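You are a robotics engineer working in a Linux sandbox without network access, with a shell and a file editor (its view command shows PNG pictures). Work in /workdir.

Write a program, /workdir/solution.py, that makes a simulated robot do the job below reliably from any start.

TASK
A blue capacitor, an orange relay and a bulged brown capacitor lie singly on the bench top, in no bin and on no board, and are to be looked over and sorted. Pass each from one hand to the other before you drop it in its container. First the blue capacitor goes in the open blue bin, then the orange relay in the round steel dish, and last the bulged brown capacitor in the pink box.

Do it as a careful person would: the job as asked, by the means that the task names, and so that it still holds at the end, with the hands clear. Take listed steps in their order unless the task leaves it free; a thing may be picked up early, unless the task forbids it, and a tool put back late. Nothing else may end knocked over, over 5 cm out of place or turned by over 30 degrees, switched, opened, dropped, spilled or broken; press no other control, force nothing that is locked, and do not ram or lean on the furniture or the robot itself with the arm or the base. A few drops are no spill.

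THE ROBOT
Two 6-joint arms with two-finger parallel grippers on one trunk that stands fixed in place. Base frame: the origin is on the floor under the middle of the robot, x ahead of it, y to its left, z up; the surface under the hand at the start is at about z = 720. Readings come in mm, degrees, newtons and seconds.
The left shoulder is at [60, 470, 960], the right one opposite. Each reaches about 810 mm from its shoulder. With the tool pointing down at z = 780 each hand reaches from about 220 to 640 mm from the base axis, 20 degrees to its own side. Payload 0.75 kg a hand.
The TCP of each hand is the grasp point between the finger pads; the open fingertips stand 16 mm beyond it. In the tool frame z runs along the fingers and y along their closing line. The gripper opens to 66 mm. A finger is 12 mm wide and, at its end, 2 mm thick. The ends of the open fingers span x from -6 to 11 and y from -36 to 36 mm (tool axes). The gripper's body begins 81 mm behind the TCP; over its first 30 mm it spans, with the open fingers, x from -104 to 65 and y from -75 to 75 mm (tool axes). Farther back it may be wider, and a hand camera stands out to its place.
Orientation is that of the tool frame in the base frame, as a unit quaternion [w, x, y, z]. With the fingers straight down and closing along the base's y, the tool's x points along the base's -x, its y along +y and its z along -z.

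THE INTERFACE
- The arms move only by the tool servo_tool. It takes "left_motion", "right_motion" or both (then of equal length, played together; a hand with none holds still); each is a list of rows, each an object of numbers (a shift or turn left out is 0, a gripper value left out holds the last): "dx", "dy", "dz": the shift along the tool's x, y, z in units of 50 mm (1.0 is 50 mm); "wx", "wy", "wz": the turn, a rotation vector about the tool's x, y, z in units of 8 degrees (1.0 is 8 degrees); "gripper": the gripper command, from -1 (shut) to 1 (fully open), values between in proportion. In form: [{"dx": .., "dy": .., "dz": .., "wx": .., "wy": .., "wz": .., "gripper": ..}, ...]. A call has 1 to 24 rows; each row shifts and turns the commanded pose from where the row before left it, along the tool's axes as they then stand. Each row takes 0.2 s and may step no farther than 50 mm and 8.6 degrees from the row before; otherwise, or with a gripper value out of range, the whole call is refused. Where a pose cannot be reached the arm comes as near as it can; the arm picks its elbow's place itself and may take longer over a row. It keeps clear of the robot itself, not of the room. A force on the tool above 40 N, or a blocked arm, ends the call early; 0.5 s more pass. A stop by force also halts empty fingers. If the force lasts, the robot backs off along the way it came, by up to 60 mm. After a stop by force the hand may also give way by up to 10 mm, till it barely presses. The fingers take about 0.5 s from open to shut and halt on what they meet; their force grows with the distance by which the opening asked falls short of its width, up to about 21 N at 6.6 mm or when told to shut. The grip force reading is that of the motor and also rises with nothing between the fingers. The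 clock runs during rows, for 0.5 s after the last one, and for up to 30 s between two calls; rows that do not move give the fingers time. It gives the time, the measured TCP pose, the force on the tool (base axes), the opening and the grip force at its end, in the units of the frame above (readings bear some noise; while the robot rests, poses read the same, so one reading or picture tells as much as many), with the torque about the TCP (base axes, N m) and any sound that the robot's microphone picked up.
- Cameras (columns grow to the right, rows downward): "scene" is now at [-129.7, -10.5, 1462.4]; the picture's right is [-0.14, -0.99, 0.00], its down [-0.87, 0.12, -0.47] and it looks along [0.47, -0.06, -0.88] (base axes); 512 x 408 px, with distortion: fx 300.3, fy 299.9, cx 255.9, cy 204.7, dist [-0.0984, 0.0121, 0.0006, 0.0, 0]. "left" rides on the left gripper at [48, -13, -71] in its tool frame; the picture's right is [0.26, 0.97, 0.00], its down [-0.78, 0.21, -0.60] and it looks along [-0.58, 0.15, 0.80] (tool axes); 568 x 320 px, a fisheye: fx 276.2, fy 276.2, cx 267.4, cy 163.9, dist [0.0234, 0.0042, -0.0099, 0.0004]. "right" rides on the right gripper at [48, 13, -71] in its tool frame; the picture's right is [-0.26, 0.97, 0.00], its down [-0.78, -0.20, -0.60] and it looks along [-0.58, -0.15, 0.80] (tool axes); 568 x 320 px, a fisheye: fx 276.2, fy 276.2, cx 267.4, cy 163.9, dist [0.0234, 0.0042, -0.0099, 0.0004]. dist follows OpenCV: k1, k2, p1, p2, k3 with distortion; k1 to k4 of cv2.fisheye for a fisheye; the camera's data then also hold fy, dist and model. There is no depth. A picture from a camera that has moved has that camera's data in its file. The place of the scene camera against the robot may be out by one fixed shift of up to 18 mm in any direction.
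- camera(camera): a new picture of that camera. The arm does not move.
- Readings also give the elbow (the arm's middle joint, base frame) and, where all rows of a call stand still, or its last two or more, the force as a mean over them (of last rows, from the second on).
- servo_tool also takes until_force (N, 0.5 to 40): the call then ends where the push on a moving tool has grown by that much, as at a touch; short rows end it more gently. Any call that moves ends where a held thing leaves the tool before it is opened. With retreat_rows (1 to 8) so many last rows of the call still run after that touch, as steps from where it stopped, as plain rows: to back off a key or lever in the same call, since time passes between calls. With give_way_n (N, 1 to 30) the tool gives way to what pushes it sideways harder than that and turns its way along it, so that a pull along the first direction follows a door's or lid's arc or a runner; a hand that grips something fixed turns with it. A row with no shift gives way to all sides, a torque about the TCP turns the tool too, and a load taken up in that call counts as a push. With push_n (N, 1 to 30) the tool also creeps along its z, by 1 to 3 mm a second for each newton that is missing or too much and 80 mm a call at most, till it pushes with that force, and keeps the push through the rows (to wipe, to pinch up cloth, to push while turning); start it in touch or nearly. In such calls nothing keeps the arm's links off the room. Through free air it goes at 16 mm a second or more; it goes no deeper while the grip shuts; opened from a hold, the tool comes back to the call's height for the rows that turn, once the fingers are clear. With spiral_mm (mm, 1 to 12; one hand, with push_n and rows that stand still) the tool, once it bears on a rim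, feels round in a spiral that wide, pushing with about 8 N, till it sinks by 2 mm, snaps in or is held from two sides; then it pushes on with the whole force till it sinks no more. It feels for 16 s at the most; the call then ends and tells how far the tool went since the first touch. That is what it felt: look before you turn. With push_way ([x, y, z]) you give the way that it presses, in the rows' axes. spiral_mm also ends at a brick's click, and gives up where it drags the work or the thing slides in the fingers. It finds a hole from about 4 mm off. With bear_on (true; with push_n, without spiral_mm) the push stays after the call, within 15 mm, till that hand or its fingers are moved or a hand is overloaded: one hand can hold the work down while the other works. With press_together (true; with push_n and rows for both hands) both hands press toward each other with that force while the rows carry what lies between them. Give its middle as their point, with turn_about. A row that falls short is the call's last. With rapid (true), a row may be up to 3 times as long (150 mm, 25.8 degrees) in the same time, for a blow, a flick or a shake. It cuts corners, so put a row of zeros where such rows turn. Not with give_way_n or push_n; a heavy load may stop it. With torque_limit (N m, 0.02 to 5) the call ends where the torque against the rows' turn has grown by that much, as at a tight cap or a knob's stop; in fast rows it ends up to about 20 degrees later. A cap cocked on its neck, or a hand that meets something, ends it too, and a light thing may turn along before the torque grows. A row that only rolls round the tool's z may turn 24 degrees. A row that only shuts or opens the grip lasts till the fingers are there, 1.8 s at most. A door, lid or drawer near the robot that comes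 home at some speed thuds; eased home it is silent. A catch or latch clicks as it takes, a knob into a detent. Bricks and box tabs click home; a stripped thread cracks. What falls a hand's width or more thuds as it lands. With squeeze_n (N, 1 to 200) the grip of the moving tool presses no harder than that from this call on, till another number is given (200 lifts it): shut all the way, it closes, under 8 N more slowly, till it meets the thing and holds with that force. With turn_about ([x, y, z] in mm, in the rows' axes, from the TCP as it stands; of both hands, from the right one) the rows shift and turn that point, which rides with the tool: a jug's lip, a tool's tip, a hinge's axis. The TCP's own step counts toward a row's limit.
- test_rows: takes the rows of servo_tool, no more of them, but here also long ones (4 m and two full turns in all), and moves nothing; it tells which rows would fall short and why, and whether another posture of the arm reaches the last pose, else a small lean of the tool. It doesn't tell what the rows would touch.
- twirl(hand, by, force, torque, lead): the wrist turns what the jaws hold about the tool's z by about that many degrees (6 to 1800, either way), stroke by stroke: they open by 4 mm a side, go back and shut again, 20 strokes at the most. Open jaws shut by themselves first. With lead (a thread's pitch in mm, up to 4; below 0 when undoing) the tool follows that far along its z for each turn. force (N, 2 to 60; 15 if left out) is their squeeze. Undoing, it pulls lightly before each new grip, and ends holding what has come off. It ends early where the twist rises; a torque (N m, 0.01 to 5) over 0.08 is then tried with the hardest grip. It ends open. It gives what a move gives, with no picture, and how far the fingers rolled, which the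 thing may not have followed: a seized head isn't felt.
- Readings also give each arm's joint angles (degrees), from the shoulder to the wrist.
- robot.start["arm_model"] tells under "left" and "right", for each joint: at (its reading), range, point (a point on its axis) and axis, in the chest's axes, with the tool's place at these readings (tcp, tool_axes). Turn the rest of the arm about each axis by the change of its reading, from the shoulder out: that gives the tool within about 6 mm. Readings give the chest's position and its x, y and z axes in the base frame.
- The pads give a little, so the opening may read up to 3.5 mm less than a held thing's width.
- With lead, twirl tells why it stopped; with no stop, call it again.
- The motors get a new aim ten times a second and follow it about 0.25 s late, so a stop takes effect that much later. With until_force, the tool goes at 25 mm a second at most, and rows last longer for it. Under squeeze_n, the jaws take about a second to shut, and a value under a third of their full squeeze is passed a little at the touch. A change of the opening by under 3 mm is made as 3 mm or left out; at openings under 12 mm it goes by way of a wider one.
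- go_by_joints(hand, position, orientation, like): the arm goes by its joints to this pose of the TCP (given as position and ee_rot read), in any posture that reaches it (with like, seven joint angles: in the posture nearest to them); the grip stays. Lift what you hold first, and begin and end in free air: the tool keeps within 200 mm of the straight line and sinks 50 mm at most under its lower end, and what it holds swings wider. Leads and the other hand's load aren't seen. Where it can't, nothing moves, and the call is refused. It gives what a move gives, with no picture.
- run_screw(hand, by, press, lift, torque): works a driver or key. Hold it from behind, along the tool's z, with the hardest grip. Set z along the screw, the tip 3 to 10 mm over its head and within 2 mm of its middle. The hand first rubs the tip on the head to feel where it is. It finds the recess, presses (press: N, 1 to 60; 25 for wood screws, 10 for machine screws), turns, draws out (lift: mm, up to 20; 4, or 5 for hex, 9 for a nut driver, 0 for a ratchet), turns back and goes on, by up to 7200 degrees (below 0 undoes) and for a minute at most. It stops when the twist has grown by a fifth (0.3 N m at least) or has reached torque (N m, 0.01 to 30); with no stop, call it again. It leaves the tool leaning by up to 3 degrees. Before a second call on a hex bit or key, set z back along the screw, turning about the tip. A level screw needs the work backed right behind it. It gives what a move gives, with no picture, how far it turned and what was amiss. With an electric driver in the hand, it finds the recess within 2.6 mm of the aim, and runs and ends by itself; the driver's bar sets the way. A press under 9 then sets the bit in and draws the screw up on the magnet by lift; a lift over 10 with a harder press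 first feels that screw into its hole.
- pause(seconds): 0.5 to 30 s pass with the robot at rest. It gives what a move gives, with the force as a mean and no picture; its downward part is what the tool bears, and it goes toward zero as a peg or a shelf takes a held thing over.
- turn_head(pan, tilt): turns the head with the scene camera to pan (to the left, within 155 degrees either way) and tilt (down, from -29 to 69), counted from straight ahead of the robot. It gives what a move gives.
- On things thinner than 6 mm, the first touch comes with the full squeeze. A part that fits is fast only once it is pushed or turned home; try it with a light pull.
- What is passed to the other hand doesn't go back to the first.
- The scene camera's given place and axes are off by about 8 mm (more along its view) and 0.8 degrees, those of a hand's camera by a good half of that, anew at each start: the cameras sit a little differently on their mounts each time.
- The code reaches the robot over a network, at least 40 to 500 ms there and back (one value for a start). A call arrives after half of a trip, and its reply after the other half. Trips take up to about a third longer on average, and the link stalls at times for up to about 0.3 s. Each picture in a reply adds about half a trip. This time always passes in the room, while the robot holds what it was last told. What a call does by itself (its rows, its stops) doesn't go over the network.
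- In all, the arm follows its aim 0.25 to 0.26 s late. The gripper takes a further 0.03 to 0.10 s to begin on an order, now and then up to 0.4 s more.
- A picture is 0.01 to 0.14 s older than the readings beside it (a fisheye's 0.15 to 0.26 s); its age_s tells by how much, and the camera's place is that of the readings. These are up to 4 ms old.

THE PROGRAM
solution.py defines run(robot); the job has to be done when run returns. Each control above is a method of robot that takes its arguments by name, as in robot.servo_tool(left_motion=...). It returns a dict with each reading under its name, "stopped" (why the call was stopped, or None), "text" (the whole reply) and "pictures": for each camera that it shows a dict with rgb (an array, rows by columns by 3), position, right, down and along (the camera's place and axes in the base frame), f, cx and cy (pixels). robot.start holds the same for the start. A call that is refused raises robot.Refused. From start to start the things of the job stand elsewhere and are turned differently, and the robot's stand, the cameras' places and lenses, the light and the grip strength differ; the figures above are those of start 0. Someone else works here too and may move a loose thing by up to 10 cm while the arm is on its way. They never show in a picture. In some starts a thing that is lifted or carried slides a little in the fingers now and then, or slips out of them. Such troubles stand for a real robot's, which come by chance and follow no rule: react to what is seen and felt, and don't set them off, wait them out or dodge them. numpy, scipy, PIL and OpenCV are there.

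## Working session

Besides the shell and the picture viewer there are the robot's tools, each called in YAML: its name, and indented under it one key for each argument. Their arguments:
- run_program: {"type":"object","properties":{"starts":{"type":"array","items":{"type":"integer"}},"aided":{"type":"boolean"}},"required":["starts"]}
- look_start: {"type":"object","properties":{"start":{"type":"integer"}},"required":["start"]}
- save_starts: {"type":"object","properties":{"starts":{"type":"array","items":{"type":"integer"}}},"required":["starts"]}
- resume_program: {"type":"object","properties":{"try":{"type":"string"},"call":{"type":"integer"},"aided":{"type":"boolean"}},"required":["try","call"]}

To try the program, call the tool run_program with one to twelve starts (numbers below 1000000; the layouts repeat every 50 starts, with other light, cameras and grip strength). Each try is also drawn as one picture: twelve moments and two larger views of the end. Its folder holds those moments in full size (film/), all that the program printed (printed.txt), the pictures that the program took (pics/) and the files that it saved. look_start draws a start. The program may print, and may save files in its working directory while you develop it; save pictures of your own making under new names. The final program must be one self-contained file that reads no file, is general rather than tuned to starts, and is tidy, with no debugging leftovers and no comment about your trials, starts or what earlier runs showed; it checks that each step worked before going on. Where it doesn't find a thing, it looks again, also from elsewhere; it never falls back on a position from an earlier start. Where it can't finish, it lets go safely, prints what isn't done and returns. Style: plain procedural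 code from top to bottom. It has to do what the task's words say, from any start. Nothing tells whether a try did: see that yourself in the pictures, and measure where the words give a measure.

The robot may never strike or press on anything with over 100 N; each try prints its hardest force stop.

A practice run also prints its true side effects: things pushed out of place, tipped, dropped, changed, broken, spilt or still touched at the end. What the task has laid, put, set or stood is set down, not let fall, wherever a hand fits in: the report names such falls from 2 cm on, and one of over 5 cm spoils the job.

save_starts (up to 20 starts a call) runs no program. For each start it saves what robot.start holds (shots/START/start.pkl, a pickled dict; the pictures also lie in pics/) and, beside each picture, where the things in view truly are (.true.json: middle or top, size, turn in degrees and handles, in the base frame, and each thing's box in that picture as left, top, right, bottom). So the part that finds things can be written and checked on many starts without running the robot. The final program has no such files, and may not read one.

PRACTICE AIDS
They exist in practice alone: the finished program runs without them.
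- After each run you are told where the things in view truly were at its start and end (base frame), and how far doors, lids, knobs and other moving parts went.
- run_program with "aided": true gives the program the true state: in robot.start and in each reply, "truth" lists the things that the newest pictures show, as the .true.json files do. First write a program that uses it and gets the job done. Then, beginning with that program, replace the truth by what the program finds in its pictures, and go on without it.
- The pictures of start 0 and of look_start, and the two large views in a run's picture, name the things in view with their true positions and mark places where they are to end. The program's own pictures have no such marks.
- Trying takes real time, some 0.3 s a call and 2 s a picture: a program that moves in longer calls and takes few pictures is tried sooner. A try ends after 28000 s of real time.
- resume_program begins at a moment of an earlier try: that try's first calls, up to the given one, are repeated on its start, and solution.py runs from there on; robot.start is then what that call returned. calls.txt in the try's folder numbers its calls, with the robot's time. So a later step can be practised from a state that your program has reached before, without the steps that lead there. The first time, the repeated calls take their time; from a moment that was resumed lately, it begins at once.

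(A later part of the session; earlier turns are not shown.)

```bash
cd /workdir; ls; cat build.sh; wc -l src/*.py; cat src/a_base.py src/b_camera.py
```

```text
__pycache__
build.sh
old
pics
runs
shots
solution.py
src
start0
tmp
#!/bin/sh
cd /workdir
cat src/a_base.py src/b_camera.py src/c_find.py src/d_job.py > src/_all.py
if [ "$1" = debug ]; then cat src/_all.py src/z_debug.py > solution.py; else cp src/_all.py solution.py; fi
python -m py_compile solution.py
  1179 src/_all.py
   269 src/a_base.py
   158 src/b_camera.py
   309 src/c_find.py
   443 src/d_job.py
    23 src/dbg.py
    58 src/z_debug.py
  2439 total
"""Sorts three parts into their containers, passing each from one hand to the other on the way.

Lengths are in mm and places in the base frame unless a comment says otherwise.
A pose is a place and a matrix whose columns are the axes.
"""
from itertools import product

import cv2
import numpy as np
from scipy.ndimage import map_coordinates
from scipy.optimize import least_squares
from scipy.spatial.transform import Rotation

JOBS = (("blue capacitor", "blue bin"), ("orange relay", "steel dish"), ("brown capacitor", "pink box"))

UP = np.array([0.0, 0.0, 1.0])
BENCH_Z, FLOOR_Z, RIM_Z = 720.0, 724.0, 770.0
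TRAVEL_Z, PASSING_Z, SURVEY_Z = 825.0, 870.0, 935.0
HOVER = 75.0                                     # the height over a part at which the hand lines up
MIDDLE = np.array([335.0, 0.0, BENCH_Z + 10])    # where both hands reach well
PLATFORM = (180.0, 833.0)                        # the front and the top of the robot's own base
WORK_AREA = np.array([[150.0, -480.0], [640.0, 480.0]])

HANDS = ("left", "right")
OTHER = {"left": "right", "right": "left"}
SIDE = {"left": 1.0, "right": -1.0}
UPPER_ARM, FOREARM, TOOL_LENGTH = 305.9, 300.0, 199.7
WIDE = 66.0
TIP = np.array([2.5, 0.0, 15.5])    # midway between the fingertips, in the tool frame

# For waist, lean, elbow bend, forearm roll, wrist pitch and tool roll: the range that is used,
# half the dead band that friction gives the joint, and how far it sags.
JOINT_RANGE = np.radians([[-130, 130], [-60, 79.5], [28, 150], [-165, 165], [12, 120], [-165, 165]])
JOINT_PLAY = np.radians([0.12, 0.95, 0.45, 0.10, 0.25, 0.15])
JOINT_SAG = np.radians([0.0, 1.3, 0.4, 0.0, 0.0, 0.0])

# A finger in the tool frame, y counted from its pad: the edges that its camera sees against
# the room, and its cross sections as z, least x, greatest x and thickness.
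FINGER_EDGES = np.array([[[13.35, 10.96, -6.22], [8.81, 2.02, 15.56]],
                         [[6.03, -0.07, 15.33], [1.55, -0.15, 15.16]],
                         [[-1.72, 0.11, 12.44], [-14.93, 3.75, -24.22]]])
FINGER_SECTIONS = np.array([[15.5, -1, 9, 2], [-6, -8.5, 13.5, 11], [-28, -17, 19, 21],
                            [-40, -20, 27, 28], [-55, -20, 32, 30], [-80, -22, 24, 32]])

state = {}


# ---------------------------------------------------------------- geometry

def unit(vector):
    vector = np.asarray(vector, float)
    return vector / np.linalg.norm(vector, axis=-1, keepdims=True)


def turn(rotvec):
    return Rotation.from_rotvec(rotvec).as_matrix()


def turn_between(start, end):
    """The rotation vector from one frame to another, in the first one's axes."""
    return Rotation.from_matrix(start.T @ end).as_rotvec()


def heading(angle):
    return np.array([np.cos(angle), np.sin(angle), 0.0])


def at_height(place, z):
    return np.array([place[0], place[1], z])


def apart(one, other):
    """The distance between two places as seen from above."""
    return np.linalg.norm(one[:2] - other[:2])


def in_work_area(places):
    return ((places[..., :2] > WORK_AREA[0]) & (places[..., :2] < WORK_AREA[1])).all(-1)


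def circle(radius, count=32):
    angles = np.arange(count) * 2 * np.pi / count
    return radius * np.c_[np.cos(angles), np.sin(angles)]


def rectangle(length, width):
    return np.array([[-1, -1], [1, -1], [1, 1], [-1, 1]]) * [length / 2, width / 2]


def tool_axes(along, closing):
    """The tool frame with its fingers along one direction, closing as near as can be along the other."""
    z = unit(along)
    y = unit(closing - z * (z @ closing))
    return np.column_stack([np.cross(y, z), y, z])


def facing(angle):
    """The tool frame that points down, with its camera looking toward this heading."""
    return tool_axes(-UP, heading(angle + np.pi / 2))


def finger_points(width, spacing=4.0):
    """Points on the corners and backs of each of the two fingers, in the tool frame."""
    z = np.arange(FINGER_SECTIONS[-1, 0], TIP[2] + spacing, spacing).clip(max=TIP[2])
    low, high, thick = (np.interp(z, FINGER_SECTIONS[::-1, 0], FINGER_SECTIONS[::-1, k]) for k in (1, 2, 3))
    corners = (low, 0 * z), (high, 0 * z), (low, thick), (high, thick), ((low + high) / 2, thick)
    finger = np.vstack([np.c_[x, y + width / 2, z] for x, y in corners])
    return np.array([finger, finger * [1, -1, 1]])


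# ---------------------------------------------------------------- the arms

def tool_pose(hand):
    """Where the readings put the middle of the fingertips, and the tool's axes."""
    reading = state["reading"]
    w, x, y, z = reading[hand + "_ee_rot"]
    axes = Rotation.from_quat([x, y, z, w]).as_matrix()
    return reading[hand + "_position"] + axes @ TIP, axes


def opening(hand):
    return state["reading"][hand + "_opening"]


def forward(hand, angles):
    upper = turn(angles[0] * UP) @ turn([0, angles[1], 0])
    fore = upper @ turn([0, angles[2], 0])
    axes = fore @ Rotation.from_euler("ZYZ", angles[3:]).as_matrix()
    wrist = state["shoulder"][hand] + UPPER_ARM * upper[:, 2] + FOREARM * fore[:, 2]
    return wrist + axes @ (TIP + TOOL_LENGTH * UP), axes


def posture(hand, tip, axes):
    """The joint angles, elbow up, that put the fingertips at this pose."""
    wrist = tip - axes @ (TIP + TOOL_LENGTH * UP) - state["shoulder"][hand]
    span = np.linalg.norm(wrist)
    bend = np.arccos(np.clip((span ** 2 - UPPER_ARM ** 2 - FOREARM ** 2) / (2 * UPPER_ARM * FOREARM), -1, 1))
    lean = np.arccos(wrist[2] / span) - np.arctan2(FOREARM * np.sin(bend), UPPER_ARM + FOREARM * np.cos(bend))
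    waist = np.arctan2(wrist[1], wrist[0])
    fore = turn(waist * UP) @ turn([0, lean + bend, 0])
    return np.r_[waist, lean, bend, Rotation.from_matrix(fore.T @ axes).as_euler("ZYZ")]


def reachable(hand, tip, axes, slack=0.0):
    angles = posture(hand, tip, axes)
    return bool(np.all((angles > JOINT_RANGE[:, 0] - slack) & (angles < JOINT_RANGE[:, 1] + slack)))


def leaning_outward(hand, place, swivel=0.0):
    """Tool frames over a place, with the camera on the shoulder's side: upright, then leaning ever farther out."""
    x, y, _ = place - state["shoulder"][hand]
    away = np.arctan2(y, x)
    return [turn(-lean * heading(away + np.pi / 2)) @ facing(away + swivel) for lean in np.radians(range(0, 43, 3))]


def route(hand, start, end, stride):
    """Poses along a straight line, turning the way the joints would, so that none runs into its stop."""
    first, last = posture(hand, *start), posture(hand, *end)
    count = int(max(1, np.ceil(np.linalg.norm(end[0] - start[0]) / stride)))
    while True:
        poses = [(start[0] + share * (end[0] - start[0]), forward(hand, first + share * (last - first))[1])
                 for share in np.linspace(0, 1, count + 1)]
        if max(np.linalg.norm(turn_between(a[1], b[1])) for a, b in zip(poses, poses[1:])) < np.radians(8):
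            return poses
        count += 1


def row_between(start, end):
    shift = start[1].T @ (end[0] - end[1] @ TIP - start[0]) + TIP
    values = np.r_[shift / 50, np.degrees(turn_between(start[1], end[1])) / 8]
    return dict(zip(("dx", "dy", "dz", "wx", "wy", "wz"), map(float, values)))


def servo(hand, rows):
    """Plays the rows; tells whether they ran to their end."""
    try:
        state["reading"] = state["robot"].servo_tool(**{hand + "_motion": rows})
    except state["robot"].Refused:
        return False
    stopped = state["reading"]["stopped"]
    for each in HANDS:
        if stopped and (each == hand or each + " hand" in stopped):
            state["aim"][each] = tool_pose(each)
    return not stopped


def joint_lag(hand):
    """How far each joint rests from its command."""
    lag = posture(hand, *tool_pose(hand)) - posture(hand, *state["aim"][hand])
    return np.clip(lag, JOINT_SAG - np.radians(3), JOINT_SAG + np.radians(3))


def move(hand, tip, axes, stride=35.0):
    """One straight move, aimed beyond the goal by what sag and friction will hold each joint back."""
    if not reachable(hand, tip, axes, slack=np.radians(8)):
        return False
    before, goal = (posture(hand, *pose) for pose in route(hand, tool_pose(hand), (tip, axes), 40)[-2:])
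    way = np.sign(goal - before) * (np.abs(goal - before) > np.radians(0.08))
    aim = forward(hand, goal - np.where(way != 0, state["sag"][hand] - way * JOINT_PLAY, joint_lag(hand)))
    poses = route(hand, state["aim"][hand], aim, stride) + [aim]
    for first in range(0, len(poses) - 1, 24):
        stretch = poses[first:first + 25]
        if not servo(hand, [row_between(start, end) for start, end in zip(stretch, stretch[1:])]):
            return False
        state["aim"][hand] = stretch[-1]
    sag = np.where(way != 0, joint_lag(hand) + way * JOINT_PLAY, state["sag"][hand])
    state["sag"][hand] = np.clip(sag, JOINT_SAG - np.radians(1.8), JOINT_SAG + np.radians(1.8))
    return True


def settle(hand, tip, axes, within=1.5, stride=35.0, tries=4):
    """Moves until the readings put the fingertips at the goal; fails if something holds them off it."""
    for _ in range(tries):
        if not move(hand, tip, axes, stride):
            return False
        if np.linalg.norm(tool_pose(hand)[0] - tip) < within:
            break
    return np.linalg.norm(tool_pose(hand)[0] - tip) < within + 4


def rise(hand):
    """Draws the hand back along its fingers until they are well above the containers."""
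    tip, axes = tool_pose(hand)
    if tip[2] > TRAVEL_Z - 15:
        return True
    clear = tip + axes[:, 2] * (TRAVEL_Z - tip[2]) / min(axes[2, 2], -0.7)
    return move(hand, clear, axes, stride=20.0)


def travel(hand, tip, axes):
    """Crosses over the containers to a pose above them."""
    if not rise(hand):
        return False
    if apart(tip, tool_pose(hand)[0]) > 40 and tip[2] < TRAVEL_Z - 15:
        above = tip + axes[:, 2] * (TRAVEL_Z - tip[2]) / axes[2, 2]
        return move(hand, above, axes) and move(hand, tip, axes)
    return move(hand, tip, axes)


def park_pose(hand):
    return np.array([300.0, 370 * SIDE[hand], SURVEY_Z]), facing(0)


def park(hand):
    """Takes the hand aside, the last of the way by its joints, which makes its command known exactly."""
    tip, axes = park_pose(hand)
    if np.linalg.norm(tool_pose(hand)[0] - tip) < 30:
        return
    travel(hand, tip, axes)
    aim = forward(hand, posture(hand, tip, axes) - JOINT_SAG)
    x, y, z, w = Rotation.from_matrix(aim[1]).as_quat().tolist()
    try:
        state["reading"] = state["robot"].go_by_joints(
            hand=hand, position=(aim[0] - aim[1] @ TIP).tolist(), orientation=[w, x, y, z])
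    except state["robot"].Refused:
        return
    state["aim"][hand] = tool_pose(hand) if state["reading"]["stopped"] else aim
    state["sag"][hand] = JOINT_SAG.copy()


def grip(hand, width):
    """Sets the fingers' opening, a second time if a stop halted them."""
    rows = [{"gripper": float(np.clip(2 * width / WIDE - 1, -1, 1))}]
    return servo(hand, rows) or servo(hand, rows)


def holding(hand):
    """Whether fingers that were told to shut are kept apart by a part."""
    return 9 < opening(hand) < 40


# ---------------------------------------------------------------- the hand cameras

def project(view, points):
    """The pixels at which a view shows these points."""
    x, y, z = np.moveaxis((points - view["eye"]) @ view["axes"], -1, 0)
    radius = np.hypot(x, y) + 1e-9
    angle = np.minimum(np.arctan2(radius, z), 1.4)
    scale = angle * np.polyval([*view["dist"][::-1], 1], angle ** 2) / radius
    return np.stack([view["cx"] + view["f"] * x * scale, view["cy"] + view["fy"] * y * scale], -1)


def on_level(view, pixel, z):
    """The place at this height that a pixel shows, or None if it looks too far up for that."""
    matrix = np.array([[view["f"], 0, view["cx"]], [0, view["fy"], view["cy"]], [0, 0, 1.0]])
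    flat = cv2.fisheye.undistortPoints(np.reshape(pixel, (1, 1, 2)), matrix, np.array(view["dist"], float))
    line = unit(view["axes"] @ np.r_[flat[0, 0], 1])
    return view["eye"] + line * (z - view["eye"][2]) / line[2] if line[2] < -0.55 else None


def sample(image, pixels, outside="nearest"):
    return map_coordinates(image.astype(np.float32, copy=False), [pixels[..., 1], pixels[..., 0]],
                           order=1, mode=outside)


def level_grid(low, high, cell, z):
    x, y = np.meshgrid(np.arange(low[0], high[0], cell), np.arange(low[1], high[1], cell))
    return np.stack([x, y, np.full_like(x, z)], -1)


def disc(diameter):
    size = int(diameter) // 2 * 2 + 1
    return cv2.getStructuringElement(cv2.MORPH_ELLIPSE, (size, size))


def camera_pose(picture):
    axes = np.column_stack([picture["right"], picture["down"], picture["along"]])
    return np.array(picture["position"], float), Rotation.from_matrix(axes).as_matrix()


def finger_outline(width, slide=0.0):
    """Points along the outline of both fingers in the tool frame, slid along it by a share of each edge."""
    points = []
    for side in (-1, 1):
        for (start, end), count in zip(FINGER_EDGES, (14, 5, 14)):
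            edge = np.linspace(start, end, count) - side * slide * (end - start)
            points.append((edge + [0, width / 2, 0]) * [1, side, 1])
    return np.vstack(points)


def measure_mount(hand, picture):
    """Finds where the camera truly sits on the hand, by fitting the outline of the dark fingers."""
    tip, axes = tool_pose(hand)
    eye, eye_axes = camera_pose(picture)
    given, given_axes = axes.T @ (eye - tip) + TIP, axes.T @ eye_axes
    points = finger_outline(opening(hand))

    def mount(change):
        return given + change[:3], turn(np.radians(change[3:])) @ given_axes

    def pixels(change, which=points):
        return project(dict(picture, eye=mount(change)[0], axes=mount(change)[1]), which)

    along = unit(pixels(np.zeros(6), finger_outline(opening(hand), 0.01)) - pixels(np.zeros(6)))
    outward = np.c_[along[:, 1], -along[:, 0]]
    light = cv2.GaussianBlur(picture["rgb"].max(2).astype(np.float32), (0, 0), 0.7)
    shifts = np.stack(np.meshgrid(*[np.arange(-16.0, 16.1)] * 3), -1).reshape(-1, 3)
    tried = pixels(np.zeros(6), points - shifts[:, None])
    level = np.log(light + 25)
    contrast = np.clip(sample(level, tried + 3 * outward) - sample(level, tried - 3 * outward), -1, 0.8)
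    change = np.r_[shifts[contrast.mean(1).argmax()], 0, 0, 0]
    for reach in (5, 3, 2):
        edge, found = nearest_edges(-light, pixels(change), outward, reach, 14)
        change = least_squares(
            lambda c: np.r_[((pixels(c) - edge) * outward).sum(1)[found], c * [0.05, 0.05, 0.05, 1, 1, 1]],
            change, loss="soft_l1", f_scale=0.5).x
    share = np.mean(found & (np.abs(((pixels(change) - edge) * outward).sum(1)) < 1))
    if share > state["mount"].get(hand, {"share": -1})["share"]:
        state["mount"][hand] = dict(share=share, pose=mount(change))


def nearest_edges(image, pixels, outward, reach, least):
    """Where the image falls off to its background on short lines through these pixels, and whether it does."""
    steps = np.arange(-reach, reach + 0.01, 0.25)
    way = outward[:, None]
    lines = pixels[:, None] + steps[:, None] * way
    fall = sample(image, lines - way) - sample(image, lines + way)
    best = (fall - 0.6 * np.maximum(sample(image, lines + 3 * way), 0)).argmax(1)
    each = np.arange(len(best))
    return lines[each, best], (fall[each, best] > least) & (best > 0) & (best < len(steps) - 1)


def measure_mat(view):
    """The commonest hue on the bench in front of the robot, which is that of the mat."""
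    pixels = project(view, level_grid((280.0, -250.0), (500.0, 300.0), 10, BENCH_Z))
    pixels = pixels[sample(view["clear"], pixels, "constant") > 0.99]
    hues = np.c_[sample(view["red"], pixels), sample(view["blue"], pixels)]
    alike = np.linalg.norm(hues[:, None] - hues, axis=-1) < 0.04
    return np.median(hues[alike[alike.sum(1).argmax()]], 0)


def in_the_way(hand):
    """Points round the stretches of the fingers and round the part that they hold, counted from the fingertips."""
    pieces = [finger[(finger[:, 2] > z - 26) & (finger[:, 2] < z + 4)] - TIP
              for finger in finger_points(opening(hand)) for z in (15, -8, -30, -55)]
    held = state["held"]
    if held and held["hand"] == hand:
        corners = np.array(list(product((-1, 1), repeat=3))) * (held["shape"]["size"] / 2 + 1.5)
        pieces.append(held["place"] + corners @ held["axes"].T)
    return pieces


def make_view(hand, picture):
    """Adds to a picture its camera's pose, where it is clear of the fingers, and its colours against the mat's."""
    tip, axes = tool_pose(hand)
    mount, mount_axes = state["mount"][hand]["pose"]
    view = dict(picture, eye=tip + axes @ (mount - TIP), axes=axes @ mount_axes)
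    rgb = picture["rgb"].astype(np.float32)
    level = np.log(cv2.GaussianBlur(rgb, (0, 0), 1.0) + 4)
    fingers = np.zeros(rgb.shape[:2], np.uint8)
    for points in in_the_way(hand):
        cv2.fillConvexPoly(fingers, cv2.convexHull(project(view, tip + points @ axes.T).astype(np.int32)), 1)
    view.update(red=level[..., 0] - level[..., 1], blue=level[..., 2] - level[..., 1],
                free=fingers == 0, clear=(fingers == 0) & (level.max(2) > np.log(45)))
    view["inner"] = cv2.erode(np.uint8(view["free"]), disc(7), borderValue=0) > 0
    if hand not in state["mat"]:
        state["mat"][hand] = measure_mat(view)
    red, blue = state["mat"][hand]
    view["red"] -= red
    view["blue"] -= blue
    view["mat"] = view["clear"] & (np.hypot(view["red"], view["blue"]) < 0.08)
    mat_levels = rgb[..., 1][view["mat"] & (rgb[..., 1] > 70)]
    brightness = np.median(mat_levels) if axes[2, 2] < -0.5 and len(mat_levels) > 5000 else 150.0
    view["light"] = cv2.GaussianBlur(rgb, (0, 0), 0.7) / np.float32(brightness * np.exp([red, 0, blue]))
    return view


def look(hand):
    picture = state["robot"].camera(camera=hand)["pictures"][hand]
    if hand not in state["mat"]:
        measure_mount(hand, picture)
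    return make_view(hand, picture)


def coloured(view, name):
    """The pixels that have the hue of a thing; red and blue are log ratios to green, counted from the mat's."""
    red, blue = view["red"], view["blue"]
    if name == "blue bin":
        return (blue + 0.75 * red > 0.1) & (blue > 0.1) & (red < 0.12)
    if name == "pink box":
        return (red > 0.27) & (blue > -0.12)
    if name == "steel dish":
        return (red - 0.5 * blue > 0.06) & (red < 0.27) & (blue > -0.2) & (blue < 0.04)
    if name == "blue capacitor":
        return (red < -0.13) & (blue + 0.75 * red < 0.08) & (view["light"][..., 2] > 0.35)
    least, yellowest = (0.33, 2.6) if name == "orange relay" else (0.2, 1.7)
    return (red > least) & (blue < -0.5 * least) & (blue > -yellowest * red) & (view["light"][..., 2] < 1)
```

```bash
cd /workdir; cat src/c_find.py
```

```text
# ---------------------------------------------------------------- finding the containers

# The rim, the turn after which it looks the same, and how much outer wall shows the container's
# own colour: the dish's only mirrors the mat.
CONTAINERS = {"blue bin": dict(rim=rectangle(210, 150), period=180, wall=50),
              "steel dish": dict(rim=circle(45.5), period=1, wall=0),
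              "pink box": dict(rim=rectangle(100, 100), period=90, wall=50)}
CELL = 2.0


def rim_of(name, yaw):
    return CONTAINERS[name]["rim"] @ turn(yaw * UP)[:2, :2].T


def container_template(name, yaw, to_eye):
    """Weights for a container's silhouette on the level of its rim, and against a band round it."""
    rim = rim_of(name, yaw)
    shrink = to_eye[2] / (to_eye[2] + CONTAINERS[name]["wall"])
    corners = np.vstack([rim, to_eye[:2] + (0.93 * rim - to_eye[:2]) * shrink]) / CELL
    half = int(np.abs(corners).max()) + 7
    inside = np.zeros((2 * half + 1, 2 * half + 1), np.uint8)
    cv2.fillConvexPoly(inside, cv2.convexHull(np.int32((corners + half) * 16)), 1, shift=4)
    band = cv2.dilate(inside, disc(11)) - inside
    return np.float32(inside / inside.sum() - band / band.sum()) / 2


def container_evidence(view, name):
    """From 1 where a pixel has a container's hue to -1 where it hasn't; shade, glare and parts tell little."""
    light = view["light"][..., 1]
    glare = light > 1.3 if name == "steel dish" else False
    telling = view["clear"] & ~(coloured(view, "blue capacitor") | coloured(view, "orange relay"))
    return telling * np.where(coloured(view, name), 1 - 1.2 * glare, -np.clip(2 * light - 0.7, 0.3, 1))


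def find_container(view, name):
    """The best match for a container in a view, or None. Far from its last place it has to beat all matches so far."""
    known = state["containers"].get(name)
    to_eye = (view["eye"][2] - RIM_Z) * UP
    low, high = np.clip(view["eye"][:2] + np.array([[-2], [2]]) * to_eye[2], *WORK_AREA)
    grid = level_grid(low - 120, high + 120, CELL, RIM_Z)
    moved = np.linalg.norm(grid - known["place"], axis=-1) if known else np.zeros(grid.shape[:2])
    to_beat = np.where(moved < 130, 0.15, state["best_match"][name]) + ~in_work_area(grid)
    for place in state["ruled_out"][name]:
        to_beat += np.linalg.norm(grid - place, axis=-1) < 45
    evidence = sample(container_evidence(view, name), project(view, grid), "constant")
    evidence *= np.linalg.norm(grid - view["eye"], axis=-1) < 2 * to_eye[2]
    yaws = np.radians(np.arange(0, CONTAINERS[name]["period"], 15))
    for spread in (12, 6, 0):
        matches = []
        for yaw in yaws:
            template = container_template(name, yaw, to_eye)
            score, seen = cv2.filter2D(evidence, -1, template), cv2.filter2D(np.abs(evidence), -1, np.abs(template))
            merit = np.where(score > to_beat, score - LAM * (seen - score) - PULL * np.minimum(moved, 60), -9)
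            index = merit.argmax()
            matches.append((merit.flat[index], score.flat[index], seen.flat[index], index, yaw))
        merit, score, seen, index, yaw = max(matches)
        if merit == -9:
            return None
        place = grid.reshape(-1, 3)[index]
        to_eye = view["eye"] - place
        yaws = yaw + np.radians([-spread, -spread / 2, 0, spread / 2, spread] if len(yaws) > 1 else [0])
    least = 0.05 if known and apart(place, known["place"]) < 25 else 0.1
    if score < 0.2 or score * (score / seen - 0.5) < least:
        return None
    doubt = 0.08 * np.linalg.norm(to_eye) + 80 * max(0, 0.6 - seen)
    return dict(place=place, yaw=yaw, score=score, doubt=doubt, seen=seen)


def outside_rim(name, points):
    """How far points lie outside a container's rim as seen from above; less than zero inside it."""
    known = state["containers"][name]
    rim = rim_of(name, known["yaw"])
    middles = (rim + np.roll(rim, 1, 0)) / 2
    return ((points[..., :2] - known["place"][:2]) @ unit(middles).T - np.linalg.norm(middles, axis=1)).max(-1)


def container_at(place):
    return next((name for name in state["containers"] if outside_rim(name, place) < 0), None)


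# ---------------------------------------------------------------- finding the parts

def solid(ring, length, order, size, period, bare_end=False):
    """A part's coloured body at rest: a prism whose length and ring lie along the axes in this order.

    Its size is that of the whole part, pins and all; it looks the same after turning by its period.
    """
    count = len(ring)
    low, high = (np.c_[np.full(count, end), ring][:, np.argsort(order)] for end in (-length / 2, length / 2))
    following = np.roll(np.arange(count), -1)
    edges, faces = [], []
    for k, n in enumerate(following):
        edges += [(low[k], low[n]), (high[k], high[n]), (low[n], high[n])]
        faces += [(k, count), (k, count + 1), (k, n)]
    middles = np.vstack([(low + high + low[following] + high[following]) / 4, low.mean(0), high.mean(0)])
    return dict(size=np.array(size, float), period=period, edges=np.array(edges), faces=np.array(faces),
                middles=middles, coloured=np.r_[np.ones(count + 1, bool), not bare_end])


# The ways in which each part can rest, the likeliest first; and the mix of red, green and blue that
# is strong on it, with the range of that strength on the bench.
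CAPACITOR = (solid(circle(8.9), 23.7, (0, 1, 2), (28, 18, 18), 180),
             solid(circle(8.9), 23.7, (2, 0, 1), (18, 18, 28), 1))
BULGED = (solid(circle(8.8), 22.5, (0, 1, 2), (28, 18, 18), 360, bare_end=True),)
RELAY = (solid(rectangle(29, 15), 19.4, (0, 1, 2), (24, 29, 15), 360, bare_end=True),
         solid(rectangle(29, 15), 19.4, (2, 1, 0), (15, 29, 24), 180),
         solid(rectangle(29, 15), 19.4, (0, 2, 1), (24, 15, 29), 360, bare_end=True))
PARTS = {"blue capacitor": dict(rests=CAPACITOR, mix=(-1, 1, 0), strength=(0.08, 1.0), striped=True),
         "orange relay": dict(rests=RELAY, mix=(1, 0, -1.24), strength=(0.6, 3.0), striped=False),
         "brown capacitor": dict(rests=BULGED, mix=(1, 0, -1.24), strength=(0.1, 0.6), striped=True)}
WAYS = circle(1, 36)


def patches(view, name, distance, striped=False, strict=False):
    """The patches with a part's hue; with its white stripe if striped, without tinted shade and mirror images if strict.

    Each has a convex outline, the directions in which a finger or the picture's edge cuts that short,
    the strength of its colour and an image that is about 1 on it.
    """
    strength = view["light"] @ np.float32(PARTS[name]["mix"])
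    scale = view["f"] / distance
    faintest, window = (0.65, 50) if strict else (0.33, 16)
    seeds = np.where(coloured(view, name) & view["free"] & (strength > 0.06), strength, np.float32(0))
    seeds = cv2.morphologyEx(seeds, cv2.MORPH_OPEN, np.ones((2, 2)))
    seeds = np.uint8(seeds > faintest * cv2.dilate(seeds, np.ones((int(window * scale) + 1,) * 2)))
    gap = disc((11 if PARTS[name]["striped"] else 2) * scale)
    count, labels, stats, _ = cv2.connectedComponentsWithStats(cv2.morphologyEx(seeds, cv2.MORPH_CLOSE, gap))
    for label in range(1, count):
        core = seeds * (labels == label)
        if not (25 < stats[label, cv2.CC_STAT_AREA] / scale ** 2 < 2000 and core.any()):
            continue
        level = np.percentile(strength[core > 0], 60)
        image = np.clip(strength / level, -0.5, 1)
        near = cv2.dilate(core, disc(5))
        if striped:
            near = cv2.dilate(core, disc(18 * scale)) * ((near > 0) | (view["red"] < 0.22)) * ~coloured(view, "blue bin")
            pale = view["light"][..., 0] / np.percentile(view["light"][..., 0][near > 0], 60)
            image = np.maximum(image, np.clip((pale - 1.15) / 0.25, 0, 1)) * near
            image = cv2.morphologyEx(image, cv2.MORPH_CLOSE, disc(2 + 2 * scale))
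        pieces = cv2.connectedComponents(near * view["free"] * (image > faintest))[1]
        shares = np.bincount(pieces[core > 0], minlength=pieces.max() + 1) / core.sum()
        body = cv2.findNonZero(np.uint8((shares[pieces] > 0.08) & (pieces > 0)))
        if body is not None:
            hull = cv2.convexHull(body)[:, 0]
            farthest = hull[(hull @ WAYS.T).argmax(0)]
            cut = ~view["inner"][farthest[:, 1], farthest[:, 0]]
            if cut.mean() < 0.7:
                yield dict(hull=hull.astype(float), cut=cut, level=level, image=image, strict=strict)


def middle_of(patch):
    return (patch["hull"].min(0) + patch["hull"].max(0)) / 2


def changed(part, change):
    return dict(part, place=part["place"] + change[:3], axes=turn(np.radians(change[3:])) @ part["axes"])


def end_for_end(part):
    """A part's axes, and those of the part turned end for end if it then looks different."""
    return [part["axes"] @ turn(np.radians(flip) * UP) for flip in range(0, part["shape"]["period"], 180)]


def part_pixels(view, part, points):
    return project(view, part["place"] + points @ part["axes"].T)


def bounding_edges(view, part):
    """The edges round the coloured faces that a view shows of a part, and the middle of the face inside each."""
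    shape = part["shape"]
    eye = part["axes"].T @ (view["eye"] - part["place"])
    shown = (shape["coloured"] & (((eye - shape["middles"]) * shape["middles"]).sum(1) > 0))[shape["faces"]]
    bounding = shown.sum(1) == 1
    return shape["edges"][bounding], shape["middles"][shape["faces"][bounding][shown[bounding]]]


def hull_misfit(view, part, patch):
    """How much farther the part's colour should reach than a patch does, in each direction."""
    corners = bounding_edges(view, part)[0].reshape(-1, 3)
    pixels = part_pixels(view, part, np.vstack([corners, np.zeros(3)]))
    misfit = (pixels @ WAYS.T).max(0) - (patch["hull"] @ WAYS.T).max(0)
    return np.where(patch["cut"] & (misfit > 0), 0.25 * misfit, misfit)


def outline(view, part):
    """Points round a part's colour, in its own frame, and the way out in the picture at each."""
    points = []
    for (start, end), middle in zip(*bounding_edges(view, part)):
        count = max(1, round(np.linalg.norm(end - start) / 1.5))
        for share in (np.arange(count) + 0.5) / count:
            point = start + share * (end - start)
            points.append((point, point + 0.01 * (end - start), point + 0.01 * (middle - point)))
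    points = np.reshape(points, (-1, 3, 3))
    pixels, ahead, inside = np.moveaxis(part_pixels(view, part, points), 1, 0)
    outward = unit(ahead - pixels)[:, ::-1] * [1, -1]
    return points[:, 0], -outward * np.sign(((inside - pixels) * outward).sum(1))[:, None]


def fit_part(view, part, patch, doubt):
    """Moves a part onto a patch, then onto the edges there; doubt is how far it may be off (mm, degrees)."""
    doubt = np.array(doubt, float)
    change = least_squares(lambda c: np.r_[hull_misfit(view, changed(part, c), patch), 3 * c / doubt],
                           np.zeros(6), x_scale=doubt).x

    def pixels(c):
        return part_pixels(view, changed(part, c), points)

    scale = view["f"] / np.linalg.norm(part["place"] + change[:3] - view["eye"])
    coarse = max(1, 0.6 * scale)
    for reach in (3 * coarse, 2 * coarse):
        points, outward = outline(view, changed(part, change))
        edge, found = nearest_edges(patch["image"], pixels(change), outward, reach, 0.12)
        change = least_squares(lambda c: np.r_[((pixels(c) - edge) * outward).sum(1)[found], 2 * c / doubt],
                               change, loss="cauchy", f_scale=0.35 * reach, x_scale=doubt).x
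    fitted = changed(part, change)
    close = found & (np.abs(((pixels(change) - edge) * outward).sum(1)) < 1.5 * coarse)
    misfit = np.sqrt(np.mean(hull_misfit(view, fitted, patch) ** 2))
    return dict(fitted, share=close.sum() / max(1, len(close)), misfit=misfit / scale)


def fit_resting(view, shape, patch, near, floor):
    """Fits of a part that rests on a level in one way, near a place, at the turns that suit the patch.

    A part that looks a little too large or too small may leave that level in the fit, and is put back on it after.
    """
    height = floor + shape["size"][2] / 2

    def on_floor(place):
        return view["eye"] + (place - view["eye"]) * (height - view["eye"][2]) / (place[2] - view["eye"][2])

    def width_misfit(part):
        misfit = hull_misfit(view, part, patch)
        return np.linalg.norm(misfit + np.roll(misfit, len(WAYS) // 2))

    yaws = np.radians(np.arange(0, shape["period"], 10))
    best = min((dict(shape=shape, place=on_floor(near), axes=turn(yaw * UP)) for yaw in yaws), key=width_misfit)
    fits = [fit_part(view, dict(best, axes=axes), patch, (20, 20, 1, 2, 2, 20)) for axes in end_for_end(best)]
    return [dict(fit, place=on_floor(fit["place"])) for fit in fits if abs(fit["place"][2] - height) < 22]


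def lies_on(view, place, container):
    """Whether the mat, or that container, shows round a place, as it doesn't round the parts on a circuit board."""
    ground = view["mat"] if container is None else view["clear"] & coloured(view, container)
    least = {None: 0.4, "steel dish": 0.1}.get(container, 0.55)
    pixels = project(view, at_height(place, BENCH_Z) + np.c_[circle(30), np.zeros(32)])
    return sample(ground, pixels, "constant").sum() > least * sample(view["clear"], pixels, "constant").sum()


def find_part(view, name):
    """The likeliest sight of a part that rests on the mat or, once it has been lifted, in a container; or None."""
    least, most = PARTS[name]["strength"]
    distance, lifted = view["eye"][2] - BENCH_Z, name in state["lifted"]
    sights = []
    for patch in [*patches(view, name, distance, PARTS[name]["striped"]), *patches(view, name, distance, strict=True)]:
        place = on_level(view, middle_of(patch), BENCH_Z + 9)
        if place is None or not least < patch["level"] < most:
            continue
        within = container_at(place)
        if not ((lifted if within else in_work_area(place)) and lies_on(view, place, within)):
            continue
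        for rank, shape in enumerate(PARTS[name]["rests"]):
            unlikely = (rank > 0) * (0.25 if lifted else 0.6) + 0.2 * patch["strict"] + apart(place, MIDDLE) / 600
            for sight in fit_resting(view, shape, patch, place, FLOOR_Z if within else BENCH_Z):
                quality = sight["share"] - sight["misfit"] / 4
                if quality > (-0.2 if (name, within) in JOBS else 0.2):
                    sights.append(dict(sight, score=quality - unlikely))
    return max(sights, key=lambda sight: sight["score"], default=None)


def still_there(view, name):
    """Whether a part's hue shows where the part was last seen."""
    middle = state["parts"][name]["place"] + level_grid((-6.0, -6.0), (7.0, 7.0), 2, 4.0)
    return sample(coloured(view, name), project(view, middle)).mean() > 0.3


def find_held(view, name, expected, doubt):
    """A part in the other hand, which may have pivoted and lie off its expected place by twice the doubt, or None."""
    distance = np.linalg.norm(expected["place"] - view["eye"])
    pixel = project(view, expected["place"])
    turns = [turn(np.radians(pivot) * UP) @ axes for pivot in (-15, 0, 15) for axes in end_for_end(expected)]
    sights = [fit_part(view, dict(expected, axes=axes), patch, (doubt, doubt, doubt, 3, 8, 5))
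              for patch in patches(view, name, distance) for axes in turns
              if np.linalg.norm(middle_of(patch) - pixel) < 2 * doubt * view["f"] / distance]

    def offset(sight):
        return np.linalg.norm(sight["place"] - expected["place"]) / doubt

    sights = [sight for sight in sights if sight["misfit"] < 3.5 and offset(sight) < 2]
    return min(sights, key=lambda sight: sight["misfit"] + 0.1 * offset(sight), default=None)


def note_things(view):
    """Remembers all that a view shows, unless a better sight of it agrees; gives the names."""
    names = []
    for name in CONTAINERS:
        sight, known = find_container(view, name), state["containers"].get(name)
        if sight:
            names.append(name)
            state["best_match"][name] = max(state["best_match"][name], sight["score"])
            if not known or known["doubt"] > 0.7 * sight["doubt"] or apart(sight["place"], known["place"]) > sight["doubt"]:
                state["containers"][name] = sight
    for name in PARTS:
        sight = find_part(view, name)
        if sight:
            names.append(name)
            state["parts"][name] = sight
    return names
```

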